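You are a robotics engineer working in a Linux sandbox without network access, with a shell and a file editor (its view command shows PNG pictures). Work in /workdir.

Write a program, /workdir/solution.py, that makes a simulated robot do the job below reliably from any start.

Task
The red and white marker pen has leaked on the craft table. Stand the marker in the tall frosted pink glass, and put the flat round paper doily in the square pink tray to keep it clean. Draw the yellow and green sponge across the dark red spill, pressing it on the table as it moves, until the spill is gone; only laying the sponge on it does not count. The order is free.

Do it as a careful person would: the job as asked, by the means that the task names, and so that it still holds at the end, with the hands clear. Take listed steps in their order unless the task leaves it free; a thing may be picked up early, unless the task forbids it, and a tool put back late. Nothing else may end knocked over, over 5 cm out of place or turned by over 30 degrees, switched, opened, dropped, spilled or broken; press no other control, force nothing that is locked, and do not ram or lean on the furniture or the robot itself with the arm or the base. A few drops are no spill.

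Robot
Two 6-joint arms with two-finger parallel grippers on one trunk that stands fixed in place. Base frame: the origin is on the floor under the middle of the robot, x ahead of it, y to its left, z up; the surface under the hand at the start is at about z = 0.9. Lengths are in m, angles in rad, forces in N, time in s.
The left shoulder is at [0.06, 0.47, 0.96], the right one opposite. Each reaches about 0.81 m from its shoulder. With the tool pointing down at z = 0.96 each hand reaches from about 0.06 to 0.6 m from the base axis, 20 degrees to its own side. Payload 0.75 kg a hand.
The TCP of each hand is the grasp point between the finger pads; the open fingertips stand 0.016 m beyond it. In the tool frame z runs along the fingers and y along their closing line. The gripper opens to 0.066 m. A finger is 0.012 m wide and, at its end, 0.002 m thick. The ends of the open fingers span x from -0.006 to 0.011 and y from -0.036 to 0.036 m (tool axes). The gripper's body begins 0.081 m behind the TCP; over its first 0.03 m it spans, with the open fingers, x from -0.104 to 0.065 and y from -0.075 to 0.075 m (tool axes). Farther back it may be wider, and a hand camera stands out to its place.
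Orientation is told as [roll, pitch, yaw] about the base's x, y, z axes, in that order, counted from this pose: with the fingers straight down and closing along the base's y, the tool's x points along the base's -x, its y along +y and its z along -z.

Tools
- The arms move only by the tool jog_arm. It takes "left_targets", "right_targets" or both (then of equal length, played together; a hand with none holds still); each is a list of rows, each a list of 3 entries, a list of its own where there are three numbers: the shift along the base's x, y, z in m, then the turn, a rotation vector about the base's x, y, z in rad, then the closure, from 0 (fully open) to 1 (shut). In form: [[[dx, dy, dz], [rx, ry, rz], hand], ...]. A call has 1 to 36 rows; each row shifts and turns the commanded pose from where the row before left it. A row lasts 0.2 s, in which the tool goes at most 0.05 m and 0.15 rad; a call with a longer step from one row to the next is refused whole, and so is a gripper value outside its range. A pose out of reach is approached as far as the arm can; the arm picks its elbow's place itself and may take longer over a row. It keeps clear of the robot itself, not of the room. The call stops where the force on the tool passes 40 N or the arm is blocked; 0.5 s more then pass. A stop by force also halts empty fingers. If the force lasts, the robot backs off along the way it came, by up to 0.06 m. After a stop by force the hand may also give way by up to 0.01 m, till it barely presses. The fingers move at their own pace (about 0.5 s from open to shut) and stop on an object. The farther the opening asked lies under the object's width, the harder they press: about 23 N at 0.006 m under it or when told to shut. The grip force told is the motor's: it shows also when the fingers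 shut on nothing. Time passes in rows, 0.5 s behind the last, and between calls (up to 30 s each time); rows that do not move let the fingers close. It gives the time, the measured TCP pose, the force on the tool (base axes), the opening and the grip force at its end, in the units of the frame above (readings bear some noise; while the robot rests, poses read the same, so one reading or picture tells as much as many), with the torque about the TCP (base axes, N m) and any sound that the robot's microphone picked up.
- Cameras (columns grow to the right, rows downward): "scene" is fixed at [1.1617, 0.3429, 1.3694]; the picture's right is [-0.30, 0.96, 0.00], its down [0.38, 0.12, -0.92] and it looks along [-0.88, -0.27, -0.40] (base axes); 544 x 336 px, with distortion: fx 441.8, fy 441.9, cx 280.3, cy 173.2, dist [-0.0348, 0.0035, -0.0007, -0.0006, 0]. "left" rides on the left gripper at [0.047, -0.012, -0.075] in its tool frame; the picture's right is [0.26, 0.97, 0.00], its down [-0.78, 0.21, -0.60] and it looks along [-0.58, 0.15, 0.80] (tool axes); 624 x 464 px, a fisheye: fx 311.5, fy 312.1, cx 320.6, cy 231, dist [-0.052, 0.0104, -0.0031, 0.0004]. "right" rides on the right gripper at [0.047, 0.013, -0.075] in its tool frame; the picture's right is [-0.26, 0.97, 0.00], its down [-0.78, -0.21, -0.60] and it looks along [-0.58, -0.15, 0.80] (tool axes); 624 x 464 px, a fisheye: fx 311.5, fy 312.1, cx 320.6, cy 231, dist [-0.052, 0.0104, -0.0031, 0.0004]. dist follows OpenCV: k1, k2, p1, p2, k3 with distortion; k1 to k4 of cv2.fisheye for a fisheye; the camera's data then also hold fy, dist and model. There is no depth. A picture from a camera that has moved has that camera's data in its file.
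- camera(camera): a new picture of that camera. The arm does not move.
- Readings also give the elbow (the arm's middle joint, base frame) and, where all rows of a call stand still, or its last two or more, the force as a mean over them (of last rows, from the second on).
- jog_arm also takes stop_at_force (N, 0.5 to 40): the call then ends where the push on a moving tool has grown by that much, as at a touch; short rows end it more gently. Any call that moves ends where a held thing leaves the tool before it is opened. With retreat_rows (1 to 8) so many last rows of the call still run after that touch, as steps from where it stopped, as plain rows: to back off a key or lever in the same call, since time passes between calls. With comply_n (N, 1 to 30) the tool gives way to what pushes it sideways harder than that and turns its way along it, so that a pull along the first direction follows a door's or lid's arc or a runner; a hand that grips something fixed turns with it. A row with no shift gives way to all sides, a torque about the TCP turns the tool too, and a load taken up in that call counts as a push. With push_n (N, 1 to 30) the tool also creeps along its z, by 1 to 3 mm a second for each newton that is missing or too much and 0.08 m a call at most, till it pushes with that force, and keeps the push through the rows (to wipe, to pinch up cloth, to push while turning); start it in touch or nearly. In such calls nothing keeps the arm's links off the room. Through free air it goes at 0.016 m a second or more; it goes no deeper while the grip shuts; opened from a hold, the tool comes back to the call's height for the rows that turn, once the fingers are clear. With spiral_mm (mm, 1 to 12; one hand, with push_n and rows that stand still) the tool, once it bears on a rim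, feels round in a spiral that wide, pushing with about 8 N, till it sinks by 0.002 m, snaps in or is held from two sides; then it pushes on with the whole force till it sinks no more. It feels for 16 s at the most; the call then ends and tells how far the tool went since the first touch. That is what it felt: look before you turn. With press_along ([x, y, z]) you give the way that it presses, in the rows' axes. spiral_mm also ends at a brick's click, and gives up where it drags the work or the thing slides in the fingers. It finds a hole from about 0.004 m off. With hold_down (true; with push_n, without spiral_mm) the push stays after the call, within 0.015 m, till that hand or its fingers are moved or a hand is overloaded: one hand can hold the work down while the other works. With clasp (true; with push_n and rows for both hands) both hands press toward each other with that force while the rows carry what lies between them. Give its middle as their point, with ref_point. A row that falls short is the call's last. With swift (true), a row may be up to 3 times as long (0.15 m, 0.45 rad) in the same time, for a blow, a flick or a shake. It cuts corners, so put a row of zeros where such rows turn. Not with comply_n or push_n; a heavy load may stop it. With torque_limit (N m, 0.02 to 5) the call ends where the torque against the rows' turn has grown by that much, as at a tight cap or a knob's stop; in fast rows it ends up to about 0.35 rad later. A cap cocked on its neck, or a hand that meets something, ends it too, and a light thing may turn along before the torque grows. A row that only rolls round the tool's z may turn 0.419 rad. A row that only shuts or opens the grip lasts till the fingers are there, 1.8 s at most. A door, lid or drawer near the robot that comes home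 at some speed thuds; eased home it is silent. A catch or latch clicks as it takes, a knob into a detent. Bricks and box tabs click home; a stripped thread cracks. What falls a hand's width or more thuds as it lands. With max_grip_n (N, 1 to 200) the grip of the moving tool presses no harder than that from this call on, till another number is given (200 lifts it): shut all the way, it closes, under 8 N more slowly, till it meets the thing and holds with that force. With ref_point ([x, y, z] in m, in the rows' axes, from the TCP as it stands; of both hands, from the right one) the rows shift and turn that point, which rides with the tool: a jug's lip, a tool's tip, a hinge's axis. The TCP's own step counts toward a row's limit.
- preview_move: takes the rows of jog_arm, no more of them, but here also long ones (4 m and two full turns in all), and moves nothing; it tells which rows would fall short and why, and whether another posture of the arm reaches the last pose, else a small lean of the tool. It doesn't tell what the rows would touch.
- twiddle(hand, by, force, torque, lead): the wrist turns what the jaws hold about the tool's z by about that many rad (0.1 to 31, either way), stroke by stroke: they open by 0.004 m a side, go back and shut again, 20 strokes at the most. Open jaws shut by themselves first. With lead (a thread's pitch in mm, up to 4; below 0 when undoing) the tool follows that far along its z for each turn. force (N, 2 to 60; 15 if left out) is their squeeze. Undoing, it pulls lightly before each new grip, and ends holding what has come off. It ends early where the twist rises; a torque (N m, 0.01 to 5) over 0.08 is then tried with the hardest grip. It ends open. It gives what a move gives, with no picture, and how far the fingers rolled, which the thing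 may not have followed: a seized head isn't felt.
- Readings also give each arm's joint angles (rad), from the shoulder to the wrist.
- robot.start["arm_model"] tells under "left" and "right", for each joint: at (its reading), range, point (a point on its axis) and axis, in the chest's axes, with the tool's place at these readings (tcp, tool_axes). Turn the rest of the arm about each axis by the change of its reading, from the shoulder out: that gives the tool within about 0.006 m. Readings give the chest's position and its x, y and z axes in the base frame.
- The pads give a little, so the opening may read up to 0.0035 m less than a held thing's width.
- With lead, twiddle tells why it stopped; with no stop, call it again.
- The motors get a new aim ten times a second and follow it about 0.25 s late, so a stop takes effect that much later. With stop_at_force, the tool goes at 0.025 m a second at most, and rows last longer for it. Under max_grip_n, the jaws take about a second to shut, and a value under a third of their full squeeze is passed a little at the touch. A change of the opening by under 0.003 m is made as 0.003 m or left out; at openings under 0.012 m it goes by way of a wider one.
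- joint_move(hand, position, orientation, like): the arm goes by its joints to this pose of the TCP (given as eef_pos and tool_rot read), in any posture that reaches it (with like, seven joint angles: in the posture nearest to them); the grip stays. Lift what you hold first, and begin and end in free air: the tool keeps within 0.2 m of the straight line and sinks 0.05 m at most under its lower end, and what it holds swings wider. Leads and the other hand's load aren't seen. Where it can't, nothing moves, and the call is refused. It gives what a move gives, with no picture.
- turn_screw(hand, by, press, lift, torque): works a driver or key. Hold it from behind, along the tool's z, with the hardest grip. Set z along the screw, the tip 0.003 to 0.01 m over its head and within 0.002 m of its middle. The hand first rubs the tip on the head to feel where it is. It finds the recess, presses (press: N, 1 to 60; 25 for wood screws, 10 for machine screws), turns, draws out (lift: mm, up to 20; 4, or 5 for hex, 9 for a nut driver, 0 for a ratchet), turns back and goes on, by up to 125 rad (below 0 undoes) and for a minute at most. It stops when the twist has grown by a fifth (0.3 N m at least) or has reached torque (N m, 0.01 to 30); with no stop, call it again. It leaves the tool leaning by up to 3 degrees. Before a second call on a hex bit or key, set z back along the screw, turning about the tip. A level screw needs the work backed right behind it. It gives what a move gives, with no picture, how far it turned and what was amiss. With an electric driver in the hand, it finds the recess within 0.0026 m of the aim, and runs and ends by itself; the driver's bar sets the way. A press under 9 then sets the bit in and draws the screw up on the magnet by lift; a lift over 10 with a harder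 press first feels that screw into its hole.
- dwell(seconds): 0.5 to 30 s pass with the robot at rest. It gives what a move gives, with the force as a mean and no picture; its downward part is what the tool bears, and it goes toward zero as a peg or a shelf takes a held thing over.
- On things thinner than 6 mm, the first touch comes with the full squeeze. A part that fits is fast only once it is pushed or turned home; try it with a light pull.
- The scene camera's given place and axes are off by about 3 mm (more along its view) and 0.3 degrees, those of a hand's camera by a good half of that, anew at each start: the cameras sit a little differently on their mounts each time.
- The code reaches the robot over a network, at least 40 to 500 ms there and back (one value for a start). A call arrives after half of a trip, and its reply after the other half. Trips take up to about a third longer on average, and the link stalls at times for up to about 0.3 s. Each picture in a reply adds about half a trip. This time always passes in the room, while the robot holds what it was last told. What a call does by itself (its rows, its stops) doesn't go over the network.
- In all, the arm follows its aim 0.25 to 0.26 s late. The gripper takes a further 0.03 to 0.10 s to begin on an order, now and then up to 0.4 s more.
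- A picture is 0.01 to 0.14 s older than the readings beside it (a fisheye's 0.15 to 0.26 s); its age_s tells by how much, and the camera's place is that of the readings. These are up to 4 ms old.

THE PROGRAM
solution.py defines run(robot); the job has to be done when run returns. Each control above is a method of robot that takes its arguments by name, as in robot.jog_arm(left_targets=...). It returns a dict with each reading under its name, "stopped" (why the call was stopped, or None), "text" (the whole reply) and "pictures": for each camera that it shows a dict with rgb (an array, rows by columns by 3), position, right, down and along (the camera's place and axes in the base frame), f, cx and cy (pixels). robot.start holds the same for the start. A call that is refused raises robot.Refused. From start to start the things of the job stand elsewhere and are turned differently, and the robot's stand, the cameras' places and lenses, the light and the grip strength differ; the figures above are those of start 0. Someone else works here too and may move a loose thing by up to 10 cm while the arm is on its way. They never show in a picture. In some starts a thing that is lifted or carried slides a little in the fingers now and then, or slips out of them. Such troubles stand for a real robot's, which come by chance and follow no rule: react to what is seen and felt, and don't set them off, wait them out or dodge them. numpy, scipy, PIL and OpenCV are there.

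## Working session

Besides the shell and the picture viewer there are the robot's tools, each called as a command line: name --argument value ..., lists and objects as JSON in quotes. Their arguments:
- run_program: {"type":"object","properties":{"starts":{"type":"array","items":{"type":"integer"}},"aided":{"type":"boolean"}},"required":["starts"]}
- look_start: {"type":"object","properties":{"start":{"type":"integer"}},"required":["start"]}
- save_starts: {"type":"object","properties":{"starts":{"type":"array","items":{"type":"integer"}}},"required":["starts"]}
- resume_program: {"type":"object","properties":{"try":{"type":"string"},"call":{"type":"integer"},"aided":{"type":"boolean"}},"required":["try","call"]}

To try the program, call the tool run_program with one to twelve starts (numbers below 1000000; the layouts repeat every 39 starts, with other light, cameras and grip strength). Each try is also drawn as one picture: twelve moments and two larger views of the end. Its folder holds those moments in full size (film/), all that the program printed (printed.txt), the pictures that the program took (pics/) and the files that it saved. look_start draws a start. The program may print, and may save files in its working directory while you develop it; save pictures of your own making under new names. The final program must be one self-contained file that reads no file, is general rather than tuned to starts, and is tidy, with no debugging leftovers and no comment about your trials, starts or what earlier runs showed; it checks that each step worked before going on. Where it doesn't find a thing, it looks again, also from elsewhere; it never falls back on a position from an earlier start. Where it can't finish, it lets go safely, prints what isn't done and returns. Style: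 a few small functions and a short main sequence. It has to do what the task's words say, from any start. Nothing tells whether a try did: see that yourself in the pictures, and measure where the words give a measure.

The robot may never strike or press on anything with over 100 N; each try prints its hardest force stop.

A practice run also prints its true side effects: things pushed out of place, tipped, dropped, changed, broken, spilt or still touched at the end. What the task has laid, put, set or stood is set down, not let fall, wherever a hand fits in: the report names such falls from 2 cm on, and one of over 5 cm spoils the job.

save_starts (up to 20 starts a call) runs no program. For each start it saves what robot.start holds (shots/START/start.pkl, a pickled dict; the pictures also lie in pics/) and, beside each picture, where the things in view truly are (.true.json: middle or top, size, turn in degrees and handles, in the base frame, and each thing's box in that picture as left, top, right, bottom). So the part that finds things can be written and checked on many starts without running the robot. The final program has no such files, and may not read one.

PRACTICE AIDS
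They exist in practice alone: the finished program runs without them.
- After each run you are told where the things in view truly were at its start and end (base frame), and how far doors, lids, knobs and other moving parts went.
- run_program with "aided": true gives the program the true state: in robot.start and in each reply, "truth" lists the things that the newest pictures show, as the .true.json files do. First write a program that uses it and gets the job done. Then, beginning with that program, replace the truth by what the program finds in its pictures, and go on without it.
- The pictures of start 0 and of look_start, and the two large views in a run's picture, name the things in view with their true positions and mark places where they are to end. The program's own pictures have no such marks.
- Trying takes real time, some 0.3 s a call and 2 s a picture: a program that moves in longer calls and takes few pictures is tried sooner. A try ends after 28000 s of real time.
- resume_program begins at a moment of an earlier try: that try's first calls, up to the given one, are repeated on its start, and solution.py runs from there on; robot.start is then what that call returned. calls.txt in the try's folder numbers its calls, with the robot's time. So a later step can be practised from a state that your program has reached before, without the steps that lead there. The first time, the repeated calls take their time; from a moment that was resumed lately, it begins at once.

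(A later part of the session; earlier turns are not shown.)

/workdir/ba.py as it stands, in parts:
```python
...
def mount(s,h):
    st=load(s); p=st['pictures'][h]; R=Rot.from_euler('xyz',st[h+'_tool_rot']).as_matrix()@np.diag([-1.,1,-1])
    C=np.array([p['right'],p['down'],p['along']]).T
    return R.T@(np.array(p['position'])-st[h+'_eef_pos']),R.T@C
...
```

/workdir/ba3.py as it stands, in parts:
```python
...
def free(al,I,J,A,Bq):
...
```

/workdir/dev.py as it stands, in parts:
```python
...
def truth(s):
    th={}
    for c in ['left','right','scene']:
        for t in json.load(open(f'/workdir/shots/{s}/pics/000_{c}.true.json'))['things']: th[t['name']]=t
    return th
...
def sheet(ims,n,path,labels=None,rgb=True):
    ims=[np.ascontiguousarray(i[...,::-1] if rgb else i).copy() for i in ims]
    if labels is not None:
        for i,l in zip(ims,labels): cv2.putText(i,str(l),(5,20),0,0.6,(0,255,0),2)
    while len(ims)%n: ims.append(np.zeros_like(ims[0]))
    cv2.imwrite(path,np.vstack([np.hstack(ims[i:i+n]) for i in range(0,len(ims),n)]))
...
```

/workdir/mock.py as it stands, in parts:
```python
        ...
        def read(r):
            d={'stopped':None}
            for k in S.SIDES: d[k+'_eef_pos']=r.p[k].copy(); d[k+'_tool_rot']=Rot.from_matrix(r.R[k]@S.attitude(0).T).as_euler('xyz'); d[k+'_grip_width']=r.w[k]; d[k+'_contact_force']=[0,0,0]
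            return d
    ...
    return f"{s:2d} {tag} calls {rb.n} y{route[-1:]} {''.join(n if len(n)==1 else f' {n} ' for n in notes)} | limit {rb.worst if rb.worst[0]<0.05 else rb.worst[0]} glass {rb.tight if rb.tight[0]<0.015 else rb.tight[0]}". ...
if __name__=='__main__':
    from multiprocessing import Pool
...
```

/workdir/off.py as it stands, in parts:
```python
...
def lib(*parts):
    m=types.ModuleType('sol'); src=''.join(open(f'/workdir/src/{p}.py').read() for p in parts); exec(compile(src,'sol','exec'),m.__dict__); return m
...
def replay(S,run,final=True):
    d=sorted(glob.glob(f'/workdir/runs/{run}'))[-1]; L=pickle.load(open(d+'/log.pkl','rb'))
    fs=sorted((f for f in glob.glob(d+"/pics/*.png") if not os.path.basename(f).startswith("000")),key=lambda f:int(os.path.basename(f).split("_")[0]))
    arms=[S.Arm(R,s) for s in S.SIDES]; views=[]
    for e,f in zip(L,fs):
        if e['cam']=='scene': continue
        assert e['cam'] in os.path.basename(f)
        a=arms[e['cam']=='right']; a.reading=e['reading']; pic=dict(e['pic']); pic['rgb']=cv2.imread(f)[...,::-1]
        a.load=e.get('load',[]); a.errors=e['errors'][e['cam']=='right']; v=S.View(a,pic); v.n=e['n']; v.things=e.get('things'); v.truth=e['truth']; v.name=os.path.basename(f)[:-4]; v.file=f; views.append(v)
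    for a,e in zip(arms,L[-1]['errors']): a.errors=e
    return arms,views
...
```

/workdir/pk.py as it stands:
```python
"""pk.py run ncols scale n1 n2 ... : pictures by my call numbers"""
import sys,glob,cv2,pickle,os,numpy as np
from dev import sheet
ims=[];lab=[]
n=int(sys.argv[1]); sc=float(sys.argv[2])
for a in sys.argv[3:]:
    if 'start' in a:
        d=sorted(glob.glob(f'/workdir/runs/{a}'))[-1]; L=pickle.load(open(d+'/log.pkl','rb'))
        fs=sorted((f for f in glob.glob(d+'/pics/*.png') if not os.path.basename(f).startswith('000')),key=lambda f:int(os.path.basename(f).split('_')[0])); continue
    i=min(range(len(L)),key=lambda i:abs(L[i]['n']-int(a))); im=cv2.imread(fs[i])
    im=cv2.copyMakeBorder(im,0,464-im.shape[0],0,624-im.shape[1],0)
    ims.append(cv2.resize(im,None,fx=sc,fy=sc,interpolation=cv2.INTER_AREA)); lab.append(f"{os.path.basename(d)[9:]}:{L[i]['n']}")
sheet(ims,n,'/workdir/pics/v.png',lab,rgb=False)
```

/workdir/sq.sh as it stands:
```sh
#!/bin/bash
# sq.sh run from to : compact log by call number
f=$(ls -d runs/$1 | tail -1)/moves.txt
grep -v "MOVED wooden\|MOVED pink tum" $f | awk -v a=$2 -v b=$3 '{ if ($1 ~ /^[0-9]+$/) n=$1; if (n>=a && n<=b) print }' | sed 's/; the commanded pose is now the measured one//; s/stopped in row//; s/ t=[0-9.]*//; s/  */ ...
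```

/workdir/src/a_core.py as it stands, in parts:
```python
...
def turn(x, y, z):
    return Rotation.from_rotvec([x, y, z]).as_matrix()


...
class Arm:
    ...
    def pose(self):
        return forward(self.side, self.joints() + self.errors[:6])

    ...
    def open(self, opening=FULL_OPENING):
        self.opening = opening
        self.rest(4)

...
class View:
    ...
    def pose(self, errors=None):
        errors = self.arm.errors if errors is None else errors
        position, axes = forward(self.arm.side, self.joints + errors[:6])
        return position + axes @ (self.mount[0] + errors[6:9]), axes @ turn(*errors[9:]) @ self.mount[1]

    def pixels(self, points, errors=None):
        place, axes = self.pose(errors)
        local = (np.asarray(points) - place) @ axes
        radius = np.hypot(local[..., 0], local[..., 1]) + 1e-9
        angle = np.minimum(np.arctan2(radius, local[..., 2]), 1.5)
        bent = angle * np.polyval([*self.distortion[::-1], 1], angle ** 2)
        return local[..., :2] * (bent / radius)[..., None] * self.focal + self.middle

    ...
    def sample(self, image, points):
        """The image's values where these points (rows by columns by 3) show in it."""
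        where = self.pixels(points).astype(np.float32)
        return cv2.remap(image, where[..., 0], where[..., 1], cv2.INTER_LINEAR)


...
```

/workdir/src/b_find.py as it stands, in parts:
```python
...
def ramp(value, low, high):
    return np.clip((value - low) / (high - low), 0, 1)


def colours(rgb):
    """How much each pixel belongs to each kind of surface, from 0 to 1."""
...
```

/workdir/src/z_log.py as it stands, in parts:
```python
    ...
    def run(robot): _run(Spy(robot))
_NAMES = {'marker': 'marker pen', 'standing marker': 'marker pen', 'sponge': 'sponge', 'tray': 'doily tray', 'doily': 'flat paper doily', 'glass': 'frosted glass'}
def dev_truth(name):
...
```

View /workdir/pics/v.png

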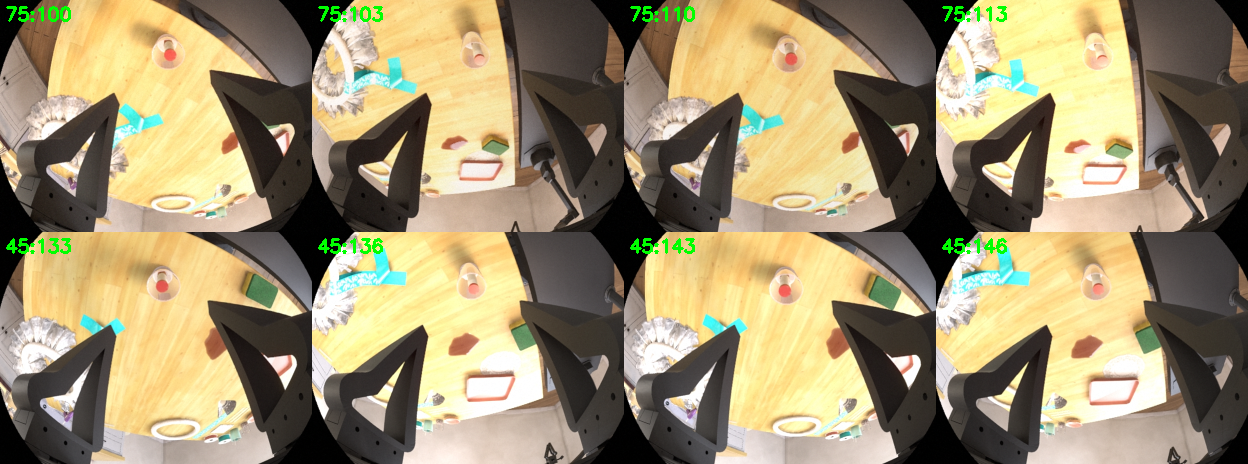

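```bash
cd /workdir; cat > t.py <<'E'
from off import *
S=lib('a_core','b_find')
ims=[];lab=[]
for run,ns in (('022_start75',(100,103,110,113)),('022_start45',(133,136,143,146)),('022_start67',(180,)),('022_start57',(104,)),('022_start42',(151,))):
    arms,views=replay(S,run)
    for v in views:
        if v.n in ns:
            g=v.things['glass'][1]; p=v.pixels(g+[0,0,0.138]).astype(int)
            c=v.rgb[max(p[1]-50,0):p[1]+50,p[0]-50:p[0]+50]; c=cv2.resize(c,(200,200),interpolation=cv2.INTER_CUBIC)
            ims.append(c); lab.append(f"{run[9:]}:{v.n}")
            sm=cv2.GaussianBlur(v.rgb.astype(np.float32),(0,0),2)[p[1]-14:p[1]+15,p[0]-14:p[0]+15].reshape(-1,3)+5
            r=np.log(sm[:,0]/sm[:,1]); y=np.log(sm[:,1]/sm[:,2]); i=(r-y).argmax(); print(run,v.n,sm[i].round(),r[i].round(2),y[i].round(2))
# empty glass
for run in ('022_start75','022_start45','022_start67','022_start57','022_start42','022_start60'):
    arms,views=replay(S,run); out=[]
    for v in views[16:20]:
        if 'glass' not in v.things: continue
        g=v.things['glass'][1]; p=v.pixels(g+[0,0,0.1]).astype(int)
        if not(30<p[0]<590 and 30<p[1]<430) or not v.free[p[1],p[0]]: continue
        sm=cv2.GaussianBlur(v.rgb.astype(np.float32),(0,0),2)[p[1]-14:p[1]+15,p[0]-14:p[0]+15].reshape(-1,3)+5
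        r=np.log(sm[:,0]/sm[:,1]); y=np.log(sm[:,1]/sm[:,2]); i=(r-y).argmax(); out.append((v.n,float(r[i].round(2)),float(y[i].round(2))))
    print('empty',run,[(a,round(b,2),round(c,2)) for a,b,c in out])
sheet(ims,6,'pics/v.png',lab)
E
python3 t.py
```

```text
022_start75 100 [256. 101.  88.] 0.93 0.14
022_start75 103 [218. 134. 107.] 0.49 0.23
022_start75 110 [237.  94.  82.] 0.92 0.14
022_start75 113 [242. 159. 127.] 0.42 0.22
022_start45 133 [231.  91.  84.] 0.93 0.08
022_start45 136 [259. 157. 137.] 0.5 0.13
022_start45 143 [251. 100.  92.] 0.92 0.08
022_start45 146 [259. 143. 126.] 0.59 0.13
022_start67 180 [207. 107. 100.] 0.66 0.08
022_start57 104 [173.  65.  52.] 0.98 0.22
022_start42 151 [218.  91.  87.] 0.88 0.05
empty 022_start75 [(59, 0.12, 0.12), (62, 0.21, 0.24)]
empty 022_start45 [(59, 0.09, 0.06), (62, 0.06, 0.05), (65, 0.1, 0.04), (70, 0.14, 0.01)]
empty 022_start67 [(59, 0.09, 0.05), (62, 0.07, 0.04)]
empty 022_start57 [(59, 0.14, 0.1), (62, 0.14, 0.11)]
empty 022_start42 [(59, 0.09, 0.03), (62, 0.1, 0.05), (65, 0.12, 0.01), (70, 0.16, 0.0)]
empty 022_start60 [(59, 0.12, 0.04), (62, 0.1, 0.04), (70, 0.17, -0.0)]
```

View /workdir/pics/v.png

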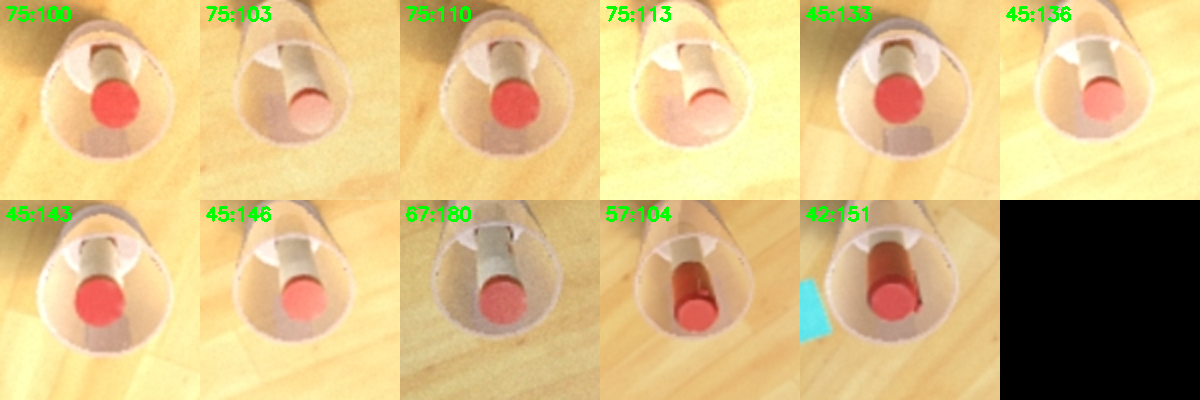

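```bash
cd /workdir; cat > pen.py <<'E'
from off import *
import re
S=lib('a_core','b_find'); line,turn,colours,ramp=S.line,S.turn,S.colours,S.ramp
import itertools
PEN_HALF,PEN_GRIP=0.0675,0.054
def cases():
    for d in sorted(glob.glob('runs/0*')):
        if not os.path.exists(d+'/moves.txt') or int(d[5:8])<22: continue
        n=0; ns=[]
        for l in open(d+'/moves.txt'):
            w=l.split()
            if w and w[0].isdigit(): n=int(w[0])
            if len(w)>1 and w[1]=='pen': ns.append(n)
        if not ns: continue
        arms,views=replay(S,os.path.basename(d)); L={e['n']:e for e in pickle.load(open(d+'/log.pkl','rb'))}
        first=None
        for v in views:
            if v.n in ns:
                e=L[v.n]; load=np.array(e['load'])
                if abs(load[0,3]-0.009)<1e-6: first=load
                v.arm.reading=e['reading']; v.arm.errors=e['errors'][1]
                yield os.path.basename(d)[9:],v,first
def fit_pen(view,load):
    position,axes=view.arm.pose()
    ends=load[[0,-1],:3]*(1,0,1); capward=1 if np.linalg.norm(ends[0])<np.linalg.norm(ends[1]) else -1
    ends=ends[::capward]; along=(ends[1]-ends[0])/np.linalg.norm(ends[1]-ends[0]); pivot=ends.mean(axis=0)-PEN_GRIP*along
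    c=colours(view.rgb)
    smooth = cv2.GaussianBlur(view.rgb.astype(np.float32), (0, 0), 0.8) + 5
    red, yellow = np.log(smooth[..., 0] / smooth[..., 1]), np.log(smooth[..., 1] / smooth[..., 2])
    redness=np.maximum.reduce([c['red'],c['ink'],c['pink']*ramp(red,0.15,0.3)]); white=c['frosted']*(1-redness)
    marks=np.arange(-0.0665,PEN_HALF,0.002)
    isred=(capward*marks>0.024)|(capward*marks<-0.059)
    fits=[]
    for tilt,slide in itertools.product(np.arange(-0.6,1.3,0.01),np.arange(-0.014,0.02,0.001)):
        way=turn(0,tilt,0)@along
        facing=np.cross((0,1,0),way); facing*=np.sign(facing@(view.mount[0]-pivot))
        middle=pivot+(PEN_GRIP+slide)*way
        pts=np.concatenate([middle-PEN_HALF*way-np.outer((0.012,0.006),facing),middle+marks[:,None]*way+0.007*facing])
        w=(position+pts@axes.T)[None]
        r,wh=view.sample(redness,w)[0],view.sample(white,w)[0]
        px=view.pixels(w[0][2:]); ln=np.linalg.norm(np.gradient(px,axis=0),axis=1)
        seen=2*np.where(isred,r[2:],wh[2:])-1
        fits.append((seen@ln+20*(r[1]-r[0]),seen@ln/ln.sum(),tilt,slide,middle,way,px))
    return max(fits,key=lambda e:e[0]),redness,white
if __name__=='__main__':
    ims=[];lab=[]
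    for run,v,load in cases():
        (s,f,tilt,slide,mid,way,px),r,w=fit_pen(v,load); p,A=v.arm.pose(); t=v.truth.get('marker pen')
        print(run,v.n,f"{s:.0f} {f:.2f} tilt {tilt:.2f} slide {slide:.3f} err",((p+A@mid-t['centre'])*1000).round(0),(A@way).round(2),t.get('tilt'))
        im=v.rgb.copy(); 
        for q in px[::4]: cv2.circle(im,tuple(q.astype(int).tolist()),1,(0,0,255),-1)
        m=(np.dstack([r,w,w])*255).astype(np.uint8)
        ims.append(np.hstack([im[100:330,270:410],m[100:330,270:410]])[::1,::1]); lab.append(f"{run}:{v.n}")
    sheet([cv2.resize(i,None,fx=0.6,fy=0.6) for i in ims],8,'pics/v.png',lab)
E
time python3 pen.py
```

```text
42 93 170 0.88 tilt -0.02 slide -0.001 err [-1. -0. -1.] [0.79 0.61 0.01] 91
42 130 172 0.91 tilt -0.01 slide 0.001 err [ 1.  0. -1.] [ 0.79  0.61 -0.01] 91
42 138 237 0.91 tilt -0.36 slide -0.006 err [-8. 14.  6.] [-0.15  0.31 -0.94] 90
45 114 214 0.98 tilt 0.02 slide 0.002 err [ 3. -3. -2.] [-0.99 -0.12 -0.  ] 3
45 123 171 0.76 tilt 0.01 slide 0.002 err [ 4. -2. -1.] [ 0.02 -0.01 -1.  ] 91
57 77 201 0.74 tilt -0.14 slide -0.003 err [ 3. -0.  7.] [0.99 0.08 0.11] 3
57 86 244 0.80 tilt -0.31 slide -0.004 err [-10.  14.   4.] [-0.21  0.2  -0.96] 92
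57 91 250 0.82 tilt -0.30 slide -0.004 err [-9. 15.  5.] [-0.23  0.22 -0.95] 89
60 85 184 0.63 tilt -0.60 slide -0.008 err [-18.   5.  26.] [ 0.73 -0.37  0.57] 3
60 94 213 0.81 tilt -0.44 slide -0.009 err [-19.  12.   8.] [-0.24  0.23 -0.94] 96
60 99 141 0.85 tilt 0.00 slide -0.001 err [-5. -0. -0.] [-0.71  0.65 -0.29] 21
60 104 211 0.90 tilt -0.33 slide -0.007 err [-15.   8.   7.] [-0.24  0.22 -0.95] 91
60 111 143 0.85 tilt -0.01 slide -0.000 err [-5.  0. -0.] [-0.69  0.64 -0.34] 24
60 148 151 0.85 tilt -0.05 slide -0.001 err [-5. -2.  1.] [ 0.9  -0.44  0.05] 20
60 157 207 0.88 tilt -0.35 slide -0.007 err [-15.   9.   5.] [-0.19  0.18 -0.96] 95
60 162 143 0.85 tilt -0.01 slide -0.001 err [-3. -0. -1.] [-0.68  0.62 -0.4 ] 50
60 167 206 0.89 tilt -0.34 slide -0.007 err [-14.   9.   7.] [-0.24  0.23 -0.94] 91
60 174 144 0.86 tilt -0.01 slide -0.001 err [-4. -1. -2.] [-0.69  0.62 -0.37] 49
60 243 154 0.86 tilt -0.04 slide -0.001 err [-5. -3.  1.] [ 0.91 -0.41  0.04] 34
60 252 189 0.84 tilt -0.26 slide -0.009 err [-15.   9.   6.] [-0.1   0.09 -0.99] 98
60 257 140 0.87 tilt 0.05 slide -0.003 err [-3. -2.  1.] [-0.67  0.61 -0.42] 45
60 262 203 0.92 tilt -0.25 slide -0.009 err [-14.   8.   9.] [-0.22  0.2  -0.95] 90
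60 269 140 0.89 tilt 0.05 slide -0.002 err [-4. -1.  0.] [-0.68  0.62 -0.4 ] 44
67 77 151 0.92 tilt -0.02 slide 0.001 err [-6.  1.  1.] [-0.56  0.83  0.01] 5
67 116 138 0.76 tilt -0.18 slide 0.001 err [-6.  2.  8.] [-0.31  0.93  0.17] 76
67 150 120 0.45 tilt -0.60 slide 0.002 err [-1. -3. 31.] [-0.29  0.78  0.56] 68
67 159 102 0.91 tilt -0.02 slide 0.005 err [-1.  1. -5.] [ 0.08 -0.04 -1.  ] 92
67 166 102 0.91 tilt -0.02 slide 0.005 err [-1.  1. -5.] [ 0.02 -0.01 -1.  ] 90
75 81 147 0.99 tilt 0.02 slide 0.003 err [-7.  3. -2.] [-0.75  0.67 -0.02] 3
75 90 143 0.94 tilt 0.02 slide 0.001 err [-1.  1.  0.] [ 0.02 -0.01 -1.  ] 90
real	1m28.413s
user	1m27.860s
sys	0m0.315s
```

View /workdir/pics/v.png

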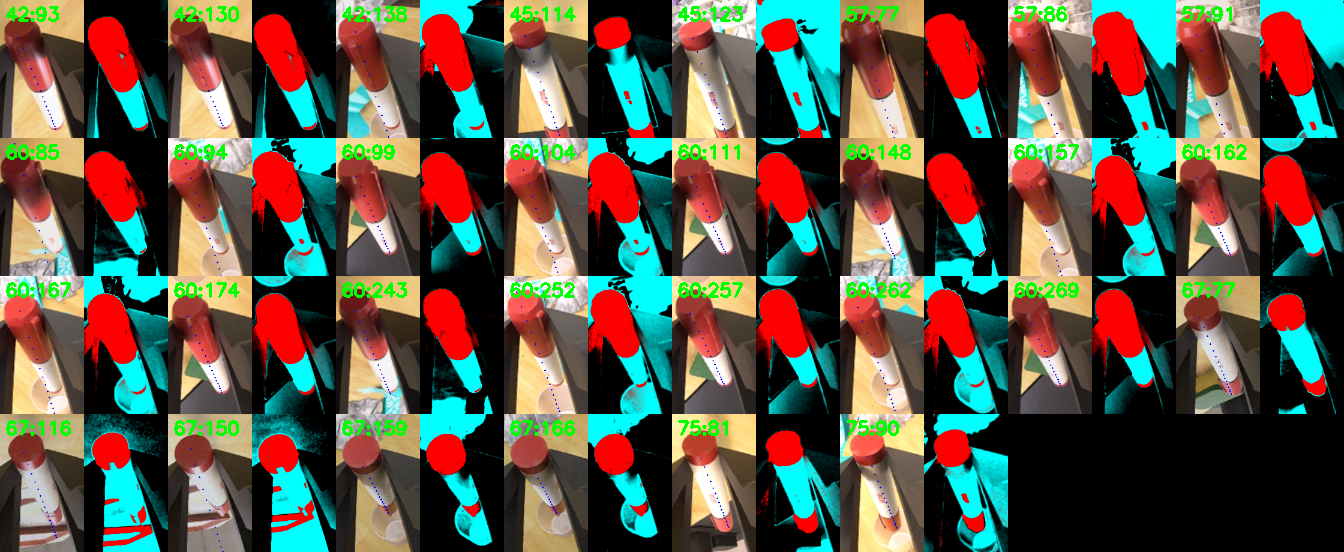

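```bash
cd /workdir; python3 - <<'E'
s=open('pen.py').read()
a=s.index("    marks=np.arange(-0.0665,PEN_HALF"); b=s.index("if __name__")
s=s[:a]+'''    marks=np.arange(-0.0665,0.085,0.002)
    isred=((capward*marks>0.024)|(capward*marks<-0.059))&(marks<PEN_HALF); barrel=~isred&(marks<PEN_HALF)
    wr=np.r_[np.where(isred,1.0,np.where(barrel,-0.25,-0.5)),4,-4]; ww=np.r_[0.25*barrel-WB*(marks>PEN_HALF),0,0]
    hy=np.array(list(itertools.product(np.arange(-0.4,1.3,0.01),np.arange(-0.014,0.02,0.001)))); tilt,slide=hy.T
    way=S.Rotation.from_rotvec(np.outer(tilt,(0,1,0))).apply(along)
    facing=np.cross((0,1,0),way); facing*=np.sign(facing@(view.mount[0]-pivot))[:,None]
    middle=pivot+(PEN_GRIP+slide)[:,None]*way
    al=np.r_[marks,-PEN_HALF,-PEN_HALF]; out=np.r_[[0.007]*len(marks),-0.006,-0.012]
    pts=middle[:,None]+al[:,None]*way[:,None]+out[:,None]*facing[:,None]
    w=position+pts@axes.T
    f=((2*view.sample(redness,w)-1)@wr+(2*view.sample(white,w)-1)@ww)/(np.abs(wr).sum()+np.abs(ww).sum())
    i=(f-PR*tilt**2).argmax()
    return (f[tilt>0.8].max()*100,f[i],tilt[i],slide[i],middle[i],way[i],view.pixels(w[i][:68])),redness,white
WB=float(os.environ.get('WB',0.2)); PR=float(os.environ.get('PR',0.15))
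'''+s[b:]
open('pen.py','w').write(s)
E
time python3 pen.py | cut -c1-70
```

```text
42 93 52 0.94 tilt -0.01 slide 0.001 err [ 1.  1. -1.] [ 0.79  0.61 -0
42 130 52 0.94 tilt -0.01 slide 0.001 err [ 1.  0. -1.] [ 0.79  0.61 -
42 138 77 0.88 tilt -0.01 slide -0.000 err [-1. -1. -3.] [-0.01  0.   
45 114 14 0.91 tilt -0.02 slide 0.001 err [ 4. -2.  1.] [-0.99 -0.12  
45 123 16 0.78 tilt 0.00 slide 0.002 err [ 3. -1. -1.] [ 0.02 -0.01 -1
57 77 37 0.87 tilt -0.02 slide -0.002 err [ 4. -0.  1.] [ 1.    0.07 -
57 86 54 0.75 tilt 0.02 slide -0.002 err [3. 3. 0.] [ 0.03 -0.02 -1.  
57 91 53 0.76 tilt 0.02 slide -0.002 err [3. 4. 1.] [-0.  0. -1.] 89
60 85 53 0.85 tilt -0.02 slide 0.003 err [-1. -5.  1.] [ 0.88 -0.47  0
60 94 74 0.76 tilt 0.00 slide -0.000 err [-4. -2. -3.] [ 0.08 -0.06 -1
60 99 64 0.89 tilt 0.00 slide 0.002 err [-7.  2. -1.] [-0.71  0.65 -0.
60 104 58 0.78 tilt 0.00 slide 0.001 err [-4. -2. -4.] [ 0.01 -0.   -1
60 111 71 0.88 tilt 0.00 slide 0.003 err [-7.  2. -2.] [-0.69  0.63 -0
60 148 53 0.87 tilt -0.01 slide 0.002 err [-2. -4. -1.] [ 0.9  -0.44  
60 157 66 0.86 tilt 0.01 slide 0.002 err [-2. -3. -5.] [ 0.07 -0.06 -1
60 162 75 0.91 tilt 0.00 slide 0.003 err [-6.  2. -3.] [-0.67  0.62 -0
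60 167 60 0.87 tilt 0.01 slide 0.002 err [-2. -2. -4.] [ 0.01 -0.   -1
60 174 71 0.91 tilt 0.00 slide 0.003 err [-6.  2. -4.] [-0.69  0.62 -0
60 243 53 0.85 tilt 0.00 slide 0.002 err [-2. -4. -1.] [ 0.91 -0.42  0
60 252 77 0.88 tilt 0.07 slide 0.001 err [-3. -2. -3.] [ 0.14 -0.13 -0
60 257 75 0.91 tilt 0.06 slide 0.001 err [-5.  1. -1.] [-0.67  0.61 -0
60 262 57 0.87 tilt 0.07 slide -0.000 err [-3. -2. -2.] [ 0.01 -0.01 -
60 269 69 0.93 tilt 0.06 slide 0.002 err [-6.  2. -2.] [-0.67  0.62 -0
67 77 20 0.91 tilt -0.02 slide 0.002 err [-6.  2.  1.] [-0.56  0.83  0
67 116 2 0.66 tilt -0.17 slide 0.001 err [-6.  2.  8.] [-0.31  0.94  0
67 150 7 0.75 tilt -0.10 slide -0.000 err [-5.  4.  4.] [-0.37  0.93  
67 159 19 0.82 tilt -0.04 slide 0.005 err [-2.  1. -5.] [ 0.07 -0.03 -
67 166 19 0.84 tilt -0.03 slide 0.005 err [-2.  1. -5.] [ 0.01 -0.   -
75 81 14 0.94 tilt -0.01 slide 0.003 err [-7.  3.  0.] [-0.75  0.67  0
75 90 18 0.89 tilt 0.01 slide 0.001 err [-1.  1.  0.] [ 0.01 -0.   -1.
real	0m33.516s
user	0m33.285s
sys	0m0.418s
```

```bash
cd /workdir; ./sq.sh 022_start42 86 100; echo; ./sq.sh 022_start45 80 92; echo; grep -n "Could not\|NOT" runs/022_start60/printed.txt runs/022_start42/printed.txt runs/022_start45/printed.txt | cut -c1-220
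```

```text
86 camera right
 # fit marker 1 0 fit 0.66 [0.343 -0.408] -140 true [0.335 -0.414 0.91] -142.0 90
 # fit marker 1 0.05 fit 0.68 [0.344 -0.407] -140 true [0.335 -0.414 0.91] -142.0 90
87 r 3 [0.2936 -0.4478 0.9487] [0.28 0.21 -0.94] F [-0.6 -1.9 6.4] w 0.0451 0.1 
88 r 1 [0.2936 -0.4471 0.9459] [0.27 0.21 -0.94] F [-0.6 2.3 3.3] w 0.0451 0.0 
89 r 3 [0.2909 -0.4475 0.9225] [0.27 0.21 -0.94] F [0.1 -1.7 7.4] w 0.0451 0.1 
90 r 4 [0.2913 -0.4478 0.9217] [0.27 0.21 -0.94] F [-2.4 -0.9 7.3] w 0.0167 32.7 
91 r 4 [0.2901 -0.4465 0.9718] [0.24 0.22 -0.94] F [3.1 1.6 -9.7] w 0.0167 33.1 
92 r 2 [0.2904 -0.447 0.9727] [0.25 0.22 -0.94] F [2.7 1.1 -10.0] w 0.0167 33.0 
93 camera right
 # pen 0.91 0.0 0.002 mid [0.3355 -0.4116 0.9593] [0.79 0.61 -0.01] true [0.334 -0.413 0.961] -142.0 91
 # best 1.15 [0.4193 -0.4193 1.04 ] [0.39 -0.86 -0.34]
94 r 6 [0.2914 -0.448 1.0772] [0.25 0.23 -0.94] F [-1.4 1.7 -2.4] w 0.0 25.9 4 (right hand): the held thing left the tool 
95 r 4 [0.2912 -0.4479 1.077 ] [0.25 0.23 -0.94] F [0.0 -2.5 0.9] w 0.025 0.0 
96 r 4 [0.2913 -0.4479 1.0771] [0.25 0.23 -0.94] F [-1.5 2.0 -1.9] w 0.066 0.2 
97 r 2 [0.2919 -0.4476 1.1187] [0.24 0.23 -0.94] F [-6.8 2.9 -8.4] w 0.066 0.1 
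98 r 7 [0.2799 -0.45 1.2008] [0.01 -0. -1. ] F [-8.2 -1.3 -12.1] w 0.066 0.1 
99 r 4 [0.4118 -0.4346 1.1522] [-0.01 -0.01 -1. ] F [-13.3 -0.9 -9.5] w 0.066 0.0 
100 r 2 [0.4131 -0.4345 1.1525] [-0.01 -0. -1. ] F [-13.0 0.1 -9.3] w 0.066 0.1 

80 r 1 [0.3158 -0.1716 0.9469] [0.52 0.06 -0.85] F [-6.3 -11.2 -2.5] w 0.0451 0.0 
81 r 1 [0.316 -0.1715 0.947 ] [0.52 0.06 -0.85] F [0.8 -0.4 -0.3] w 0.0451 0.0 
82 r 1 [0.3144 -0.1717 0.947 ] [0.52 0.06 -0.85] F [2.7 2.1 1.5] w 0.0451 0.1 
83 r 3 [0.3123 -0.1733 0.9284] [0.52 0.07 -0.85] F [-0.9 1.2 6.6] w 0.0451 0.0 
84 r 1 [0.3136 -0.1733 0.9204] [0.52 0.06 -0.85] F [-1.9 -0.5 5.6] w 0.0451 0.0 
85 r 4 [0.3141 -0.1738 0.92 ] [0.52 0.06 -0.85] F [-2.2 -0.2 5.2] w 0.0189 30.0 
86 r 3 [0.3141 -0.1757 0.9664] [0.51 0.03 -0.86] F [1.3 2.6 2.1] w 0.0 23.7 3 (right hand): the held thing left the tool 
87 r 4 [0.3141 -0.1757 0.9664] [0.51 0.03 -0.86] F [0.7 -0.3 -0.6] w 0.0248 0.1 
88 r 4 [0.2849 -0.1779 1.0077] [0.5 0.01 -0.86] F [0.9 1.0 -9.7] w 0.0248 0.0 
89 r 4 [0.2849 -0.178 1.0082] [0.51 0.01 -0.86] F [1.3 2.6 2.1] w 0.0658 0.1 
90 r 3 [0.2845 -0.1764 1.1218] [0.51 0.01 -0.86] F [1.1 0.6 -7.2] w 0.0658 0.1 
91 r 8 [0.2802 -0.4478 1.2061] [0. 0.02 -1. ] F [-4.0 -0.1 -10.1] w 0.0658 0.0 
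92 r 5 [0.3311 -0.2776 1.1864] [-0.01 0. -1. ] F [-11.0 -7.3 -11.3] w 0.0658 0.1 

runs/022_start60/printed.txt:1:Could not stand the marker in the glass: the marker does not hold still in the fingers
runs/022_start60/printed.txt:2:Could not stand the marker in the glass: the marker does not hold still in the fingers
runs/022_start60/printed.txt:3:Could not stand the marker in the glass: the right arm stopped: stopped in row 4 (right hand): the held thing left the tool; the commanded pose is now the measured one
runs/022_start60/printed.txt:4:Could not stand the marker in the glass: the marker does not hold still in the fingers
runs/022_start60/printed.txt:5:NOT DONE: stand the marker in the glass
runs/022_start42/printed.txt:1:Could not stand the marker in the glass: the right arm stopped: stopped in row 4 (right hand): the held thing left the tool; the commanded pose is now the measured one
runs/022_start42/printed.txt:2:Could not put the doily in the tray: the doily could not be slid to the table's edge
runs/022_start42/printed.txt:3:Could not put the doily in the tray: the doily was not found
runs/022_start42/printed.txt:4:Could not put the doily in the tray: the doily was not found
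runs/022_start42/printed.txt:5:Could not put the doily in the tray: the doily was not found
runs/022_start42/printed.txt:6:NOT DONE: put the doily in the tray
runs/022_start42/printed.txt:7:Could not wipe up the spill: there is no way to draw the sponge to the spill
runs/022_start42/printed.txt:8:Could not wipe up the spill: there is no way to draw the sponge to the spill
runs/022_start42/printed.txt:9:Could not wipe up the spill: there is no way to draw the sponge to the spill
runs/022_start42/printed.txt:10:Could not wipe up the spill: there is no way to draw the sponge to the spill
runs/022_start42/printed.txt:11:NOT DONE: wipe up the spill
runs/022_start42/printed.txt:12:Could not put the tray and the sponge back: there is no way to draw the sponge along
runs/022_start42/printed.txt:13:Could not put the tray and the sponge back: there is no way to draw the sponge along
runs/022_start42/printed.txt:14:Could not put the tray and the sponge back: there is no way to draw the sponge along
runs/022_start42/printed.txt:15:Could not put the tray and the sponge back: there is no way to draw the sponge along
runs/022_start42/printed.txt:16:NOT DONE: put the tray and the sponge back
runs/022_start45/printed.txt:1:Could not stand the marker in the glass: the right arm stopped: stopped in row 3 (right hand): the held thing left the tool; the commanded pose is now the measured one
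runs/022_start45/printed.txt:2:Could not stand the marker in the glass: the marker does not stand in the glass
```

```bash
cd /workdir; ./sq.sh 022_start42 152 330 "#|^[0-9]+ [lr] .*w 0.0[0-3]" 120 | head -90
```

```text
 # fit doily 1 0.13 fit 0.47 [0.382 0.002] 0 true [0.38 -0.001 0.9] 
 # fit tray 1 0.13 fit 0.71 [0.425 0.117] 35 true [0.424 0.119 0.911] -145.0 0
 # route [0.268 -0.01 0.9 ]
 # best 0.96 [0.3393 -0.0701 0.9427] [0.05 -0.14 -0.99]
 # fit sponge 1 0 fit 0.63 [0.337 -0.09 ] -87 true [0.337 -0.089 0.917] 
 # fit sponge 1 0.05 fit 0.63 [0.337 -0.09 ] -88 true [0.337 -0.089 0.917] 
167 r 4 [0.3393 -0.0683 0.9924] [0.05 -0.14 -0.99] F [-5.5 -7.8 -0.8] w 0.0257 0.0 
168 r 2 [0.339 -0.0717 0.9644] [0.04 -0.15 -0.99] F [5.6 10.9 4.6] w 0.0257 0.0 
169 r 1 [0.3388 -0.0719 0.963 ] [0.04 -0.15 -0.99] F [-1.0 -0.5 -2.4] w 0.0257 0.0 
170 r 1 [0.3379 -0.0713 0.9644] [0.04 -0.15 -0.99] F [-6.0 -7.8 -6.4] w 0.0257 0.1 
171 r 1 [0.3394 -0.0711 0.9666] [0.04 -0.15 -0.99] F [-4.0 -7.1 -6.4] w 0.0257 0.2 
172 r 3 [0.34 -0.0705 0.9458] [0.05 -0.13 -0.99] F [11.3 18.7 5.4] w 0.0257 0.1 
173 r 1 [0.3396 -0.0709 0.9452] [0.05 -0.13 -0.99] F [8.9 15.2 5.9] w 0.0255 0.1 
174 r 1 [0.3388 -0.072 0.9437] [0.04 -0.14 -0.99] F [5.5 8.2 3.7] w 0.0255 0.0 
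 # MOVED flat paper doily [0.38 -0.001 0.9] [0.377 -0.009 0.901] 
 # MOVED sponge [0.337 -0.089 0.916] [0.335 -0.099 0.916] 
175 r 2 [0.3369 -0.0863 0.9435] [0.04 -0.14 -0.99] F [9.5 18.6 5.6] w 0.0255 0.0 
 # drag [0.337 -0.11 ] true [0.335 -0.099 0.916] 
 # MOVED flat paper doily [0.377 -0.009 0.901] [0.374 -0.032 0.901] 
 # MOVED doily tray [0.422 0.114 0.911] [0.418 0.097 0.911] -146.0 -145.0
 # MOVED sponge [0.335 -0.099 0.916] [0.335 -0.123 0.916] 
176 r 3 [0.3379 -0.1103 0.9433] [0.04 -0.14 -0.99] F [8.3 18.6 6.0] w 0.0257 0.1 
 # drag [0.337 -0.129] true [0.335 -0.123 0.916] 
 # MOVED flat paper doily [0.374 -0.032 0.901] [0.373 -0.049 0.901] 
 # MOVED doily tray [0.418 0.097 0.911] [0.417 0.087 0.911] -145.0 -145.0
 # MOVED sponge [0.335 -0.123 0.916] [0.337 -0.142 0.916] 
177 r 2 [0.339 -0.13 0.9434] [0.05 -0.14 -0.99] F [9.5 17.5 6.4] w 0.0257 0.1 
 # drag [0.337 -0.149] true [0.337 -0.142 0.916] 
 # MOVED flat paper doily [0.373 -0.049 0.901] [0.373 -0.068 0.901] 
 # MOVED doily tray [0.417 0.087 0.911] [0.416 0.075 0.911] -145.0 -145.0
 # MOVED sponge [0.337 -0.142 0.916] [0.338 -0.161 0.916] 
178 r 2 [0.34 -0.1498 0.9435] [0.05 -0.14 -0.99] F [8.7 16.3 5.8] w 0.0255 0.0 
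 # drag [0.337 -0.169] true [0.338 -0.161 0.916] 
179 r 3 [0.342 -0.1549 0.9924] [0.03 -0.17 -0.99] F [0.9 0.3 -8.0] w 0.0257 0.0 
 # fit sponge 1 0.13 fit 0.72 [0.338 -0.166] -82 true [0.338 -0.166 0.917] 
 # fit doily 1 0.13 fit 0.47 [0.374 -0.072] 0 true [0.372 -0.074 0.901] 
 # fit tray 1 0.13 fit 0.77 [0.416 0.073] 34 true [0.416 0.074 0.911] -145.0 0
 # route [0.268 -0.07 0.9 ]
 # best 0.96 [0.3389 -0.1478 0.9427] [0.02 -0.15 -0.99]
 # fit sponge 1 0 fit 0.65 [0.338 -0.167] -82 true [0.338 -0.166 0.917] 
 # fit sponge 1 0.05 fit 0.65 [0.338 -0.167] -82 true [0.338 -0.166 0.917] 
200 r 4 [0.3385 -0.1456 0.9901] [0.02 -0.16 -0.99] F [-0.5 0.5 -0.1] w 0.0257 0.0 
201 r 2 [0.3392 -0.1493 0.9665] [0.02 -0.15 -0.99] F [5.9 9.5 4.0] w 0.0257 0.1 
202 r 3 [0.34 -0.1487 0.9507] [0.03 -0.13 -0.99] F [1.7 2.8 5.7] w 0.0257 0.0 
203 r 2 [0.3399 -0.1491 0.9451] [0.03 -0.14 -0.99] F [-2.4 -3.9 5.3] w 0.0255 0.1 
204 r 1 [0.3396 -0.1493 0.9434] [0.02 -0.14 -0.99] F [-3.5 -4.3 4.5] w 0.0255 0.2 
205 r 2 [0.3355 -0.1624 0.9385] [0.02 -0.15 -0.99] F [10.3 17.6 11.1] w 0.0253 0.1 
 # drag [0.338 -0.189] true [0.336 -0.173 0.915] 
 # MOVED flat paper doily [0.37 -0.079 0.901] [0.364 -0.107 0.901] 
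 # MOVED doily tray [0.414 0.073 0.911] [0.409 0.055 0.911] -145.0 -146.0
 # MOVED sponge [0.336 -0.173 0.915] [0.336 -0.203 0.916] 
206 r 3 [0.3377 -0.1915 0.9401] [0.01 -0.15 -0.99] F [9.1 15.6 8.0] w 0.0255 0.1 
 # drag [0.338 -0.21 ] true [0.336 -0.203 0.916] 
 # MOVED flat paper doily [0.364 -0.107 0.901] [0.363 -0.129 0.901] 
 # MOVED sponge [0.336 -0.203 0.916] [0.338 -0.225 0.916] 
207 r 2 [0.339 -0.2136 0.9418] [0.01 -0.15 -0.99] F [9.1 14.6 6.6] w 0.0255 0.1 
 # drag [0.338 -0.231] true [0.338 -0.225 0.916] 
208 r 3 [0.3417 -0.2192 0.9908] [-0. -0.18 -0.98] F [0.4 0.7 -7.7] w 0.0257 0.1 
 # fit sponge 1 0.13 fit 0.73 [0.338 -0.229] -77 true [0.339 -0.229 0.917] 
 # fit doily 1 0.13 fit 0.46 [0.363 -0.133] 0 true [0.363 -0.134 0.901] 
 # fit tray 1 0.13 fit 0.69 [0.41 0.054] 34 true [0.41 0.055 0.911] -145.0 0
 # route [0.268 -0.13 0.9 ]
 # best 0.96 [0.3398 -0.2107 0.9427] [0.03 -0.15 -0.99]
 # fit sponge 1 0 fit 0.65 [0.338 -0.23 ] -76 true [0.339 -0.229 0.917] 
 # fit sponge 1 0.05 fit 0.65 [0.338 -0.23 ] -76 true [0.339 -0.229 0.917] 
229 r 4 [0.3419 -0.2091 0.9954] [0.05 -0.13 -0.99] F [1.6 2.8 6.4] w 0.0257 0.0 
230 r 2 [0.3385 -0.2121 0.9687] [0.04 -0.15 -0.99] F [1.8 1.0 6.6] w 0.0257 0.0 
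231 r 4 [0.3392 -0.2106 0.9442] [0.04 -0.14 -0.99] F [2.3 2.2 9.7] w 0.0255 0.0 
 # MOVED sponge [0.339 -0.228 0.916] [0.338 -0.237 0.915] 
232 r 2 [0.3375 -0.2256 0.9391] [0.03 -0.14 -0.99] F [9.4 14.7 9.4] w 0.0253 0.0 
 # drag [0.338 -0.252] true [0.338 -0.237 0.915] 
 # MOVED flat paper doily [0.361 -0.14 0.901] [0.358 -0.169 0.901] 
 # MOVED sponge [0.338 -0.237 0.915] [0.338 -0.267 0.916] 
233 r 3 [0.3386 -0.2544 0.9409] [0.03 -0.15 -0.99] F [9.4 13.6 8.4] w 0.0255 0.0 
 # drag [0.338 -0.273] true [0.338 -0.267 0.916] 
 # MOVED flat paper doily [0.358 -0.169 0.901] [0.357 -0.191 0.901] 
 # MOVED sponge [0.338 -0.267 0.916] [0.339 -0.289 0.916] 
234 r 2 [0.3391 -0.2765 0.9415] [0.03 -0.15 -0.99] F [9.1 12.3 6.7] w 0.0255 0.0 
 # drag [0.338 -0.294] true [0.339 -0.289 0.916] 
235 r 3 [0.3408 -0.2824 0.9924] [0.01 -0.17 -0.98] F [0.8 0.9 -8.1] w 0.0257 0.1 
 # fit sponge 1 0.13 fit 0.73 [0.338 -0.294] -72 true [0.339 -0.294 0.917] 
 # fit doily 1 0.13 fit 0.58 [0.356 -0.197] 0 true [0.356 -0.197 0.901] 
 # fit tray 1 0.13 fit 0.72 [0.409 0.054] 34 true [0.408 0.055 0.911] -146.0 0
 # route [0.268 -0.15 0.9 ]
 # best 0.96 [0.3538 -0.2742 0.9427] [0.13 -0.07 -0.99]
 # fit sponge 1 0 fit 0.62 [0.338 -0.294] -73 true [0.339 -0.294 0.917] 
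 # fit sponge 1 0.05 fit 0.62 [0.338 -0.293] -73 true [0.339 -0.294 0.917] 
256 r 4 [0.3544 -0.2728 0.9906] [0.13 -0.07 -0.99] F [0.6 1.6 5.2] w 0.0257 0.0 
257 r 2 [0.3525 -0.2745 0.9689] [0.13 -0.07 -0.99] F [0.1 2.0 6.2] w 0.0257 0.0 
258 r 1 [0.3535 -0.2752 0.9645] [0.13 -0.07 -0.99] F [-4.2 -2.8 2.3] w 0.0257 0.0 
```

```bash
cd /workdir; ls shots | sort -n | tr '\n' ' '; cat mock.py | head -70; cat > lay.py <<'E'
from off import *
import json
S=lib('a_core','b_find')
def truth(n):
    T={}
    for f in glob.glob(f'shots/{n}/pics/*.true.json'):
        j=json.load(open(f)); 
        for t in (j if isinstance(j,list) else j.get('things',j)): T[t['name']]=t
    return T
if __name__=='__main__':
    T=truth(3); print(T['sponge']); print(T['flat paper doily'])
E
python3 lay.py | cut -c1-600
```

```text
0 1 2 3 4 5 6 7 8 9 10 11 12 13 14 15 16 17 18 19 20 21 22 23 24 25 26 27 28 29 30 31 32 33 34 35 36 37 38 39 """planner check with a perfect kinematic robot and true places"""
from off import *
from dev import truth
from scipy.spatial.transform import Rotation as Rot
import io,contextlib
N={'marker':'marker pen','sponge':'sponge','tray':'doily tray','doily':'flat paper doily','glass':'frosted glass'}
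def tyaw(t):
    if 'yaw' in t: return np.radians(t['yaw'])
    c=np.array(t['corners']); e=[c[1]-c[0]+c[2]-c[3],c[2]-c[1]+c[3]-c[0]]; e=max(e,key=lambda v:np.linalg.norm(v[:2])); return np.arctan2(e[1],e[0])
def one(arg):
    s,seed=arg
    S=lib('a_core','b_find','c_plan','d_steps','e_doily','x_main'); notes=[]; log=[]
    S.dev=lambda *a: log.append(a); S.dev_truth=lambda n:''; S.dev_doily=lambda:''
    class Rb:
        class Refused(Exception): pass
        def __init__(r):
            r.p={k:np.array([0.28,0.45*v,1.2]) for k,v in S.SIDES.items()}; r.R={k:S.attitude(0) for k in S.SIDES}; r.w={k:0.066 for k in S.SIDES}; r.start=r.read(); r.worst=(9,); r.n=0; r.tight=(9,)
        def read(r):
            d={'stopped':None}
            for k in S.SIDES: d[k+'_eef_pos']=r.p[k].copy(); d[k+'_tool_rot']=Rot.from_matrix(r.R[k]@S.attitude(0).T).as_euler('xyz'); d[k+'_grip_width']=r.w[k]; d[k+'_contact_force']=[0,0,0]
            return d
        def jog_arm(r,**k):
            (key,rows),=k.items(); h=key.split('_')[0]; r.n+=1; arm=T.arms[h=='right']
            for sh,sp,c in rows:
                assert np.linalg.norm(sh)<=0.05 and np.linalg.norm(sp)<=0.15
                r.p[h]=r.p[h]+sh; r.R[h]=Rot.from_rotvec(sp).as_matrix()@r.R[h]; r.w[h]=0.066*(1-c)+(0.0016 if c==1 or abs(0.066*(1-c)-0.042)<1e-6 else 0)
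                q=S.inverse(h,r.p[h],r.R[h]); e=min(1.4-abs(q[1]),q[2]-0.5,2.9-q[2],3.0-abs(q[3]),q[4]-0.1,2.25-q[4],3.05-abs(q[5]))
                if e<r.worst[0]: r.worst=(round(e,2),h,r.p[h].round(2),q.round(1))
                m,rad=S.bulk(arm,r.p[h],r.R[h])
                for n in ('glass',):
                    g=np.min(T.things[n].gap(m)-rad)
                    if g<r.tight[0] and not (np.linalg.norm((r.p[h]-T.things[n].place)[:2])<0.06 and r.p[h][2]>1.02): r.tight=(round(g,3),r.p[h].round(2))
            return r.read()
    rb=Rb(); T=S.Table(rb); tr=truth(s)
    for n,k in N.items(): T.things[n]=S.Thing(n,tr[k]['centre'],0 if n in('doily','glass') else tyaw(tr[k]))
    d=T.things['doily'].place; T.edge=d[0]-0.15; c=d+(0.085,-0.16,0); g=S.grid(c-0.06,c+0.06,0.004).reshape(-1,3); T.spill=g[np.hypot((g-c)[:,0]/0.055,(g-c)[:,1]/0.039)<1]
    tag=''; g=S.grid((0.2,-0.8),(0.85,0.8),0.005).reshape(-1,3); T.clutter=np.concatenate([T.spill,g[(g[:,1]>d[1]+0.42)|(g[:,1]<d[1]-0.66)|(np.linalg.norm(g-d-(0.33,0.04,0),axis=1)<0.05)|(np.linalg.norm(g-d-(0.2,-0.5,0),axis=1)<0.09)]])
    if seed:
        rng=np.random.default_rng(seed*100+s); n=rng.choice(list(N))
        for _ in range(200):
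            t=S.Thing(n,T.things[n].place+rng.uniform(0.05,0.1)*S.toward(rng.uniform(0,6.3)),T.things[n].yaw+rng.uniform(-.5,.5)*(n in S.SYMMETRY))
            f=t.footprint()
            if f[:,0].min()>T.edge+0.01 and f[:,1].max()<d[1]+0.42 and f[:,1].min()>d[1]-0.66 and t.gap(T.spill).min()>0 and all(o.gap(f).min()>0.02 for o in T.others(n,*(['tray'] if n=='doily' else ['doily'] if n=='tray' else []))): T.things[n]=t; tag=f'{n}@{t.place[:2].round(2)}'; break
    S.Arm.look=lambda a:None
    S.Table.refit=lambda t,n,v,r:t.things[n]
    def laid(t): t.things['doily']=S.Thing('doily',t.things['tray'].place); return True
    S.doily_in_tray=laid
    S.Table.survey=lambda t,lower=0:(_ for _ in ()).throw(S.Failed('no lookout'))
    def pen(table,arm):
        marker,(start,first)=table.things['marker'],arm.source; along=first.T@(-np.sign(marker.local(start)[0])*S.toward(marker.yaw)); pivot=first.T@(marker.place+0.009*S.UP-start)-S.PEN_GRIP*along
        return S.Pen(pivot+(S.PEN_GRIP+S.PEN_HALF)*along,along)
    S.pen_in_hand=pen; st={'ink':True}
    def stands(table,arm):
        n=len(list(table.looks(arm,table.things['glass'].place+0.08*S.UP)))
        if n<2: notes.append(f'glass looks {n}')
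        if table.things['glass'].gap(table.things['marker'].place)<0: table.things['marker']=S.Thing('standing marker',table.things['glass'].place); return True
    S.marker_stands=stands
    def stains(table):
        n=len(list(table.looks(table.nearer_arm(c),c)))
        if n<2: notes.append(f'spill looks {n}')
        r=table.spill if st['ink'] else []; st['ink']=False; return r
    S.stains=stains
    fn=S.move_thing
    def w(t,name,goal): notes.append(f"{name}{(goal.place-t.things[name].place)[:2].round(2)}"); fn(t,name,goal)
    S.move_thing=w
    fs=S.stroke
    def w2(t,arm,goal): notes.append(arm.side[0]); return fs(t,arm,goal)
    S.stroke=w2
    for step in (S.stand_marker,S.put_doily,S.wipe_spill,S.tidy_up):
        if step is S.wipe_spill: notes.append('W')
{'name': 'sponge', 'centre': [0.337, -0.089, 0.917], 'corners': [[0.309, -0.135, 0.929], [0.369, -0.132, 0.929], [0.365, -0.043, 0.918], [0.305, -0.045, 0.93]], 'top_z': 0.933, 'box': [7, 71, 19, 93]}
{'name': 'flat paper doily', 'centre': [0.38, -0.001, 0.9], 'corners': [[0.331, -0.07, 0.904], [0.449, -0.049, 0.9], [0.428, 0.069, 0.9], [0.31, 0.048, 0.9]], 'top_z': 0.905, 'own_corners': [[0.428, 0.069, 0.9], [0.31, 0.048, 0.9], [0.331, -0.07, 0.904], [0.449, -0.049, 0.9]], 'lies_open': 1.0, 'box': [-7, 25, 64, 152]}
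```

```bash
cd /workdir; python3 pk.py 2 1.0 022_start42 154 166
```

```text
(no output)
```

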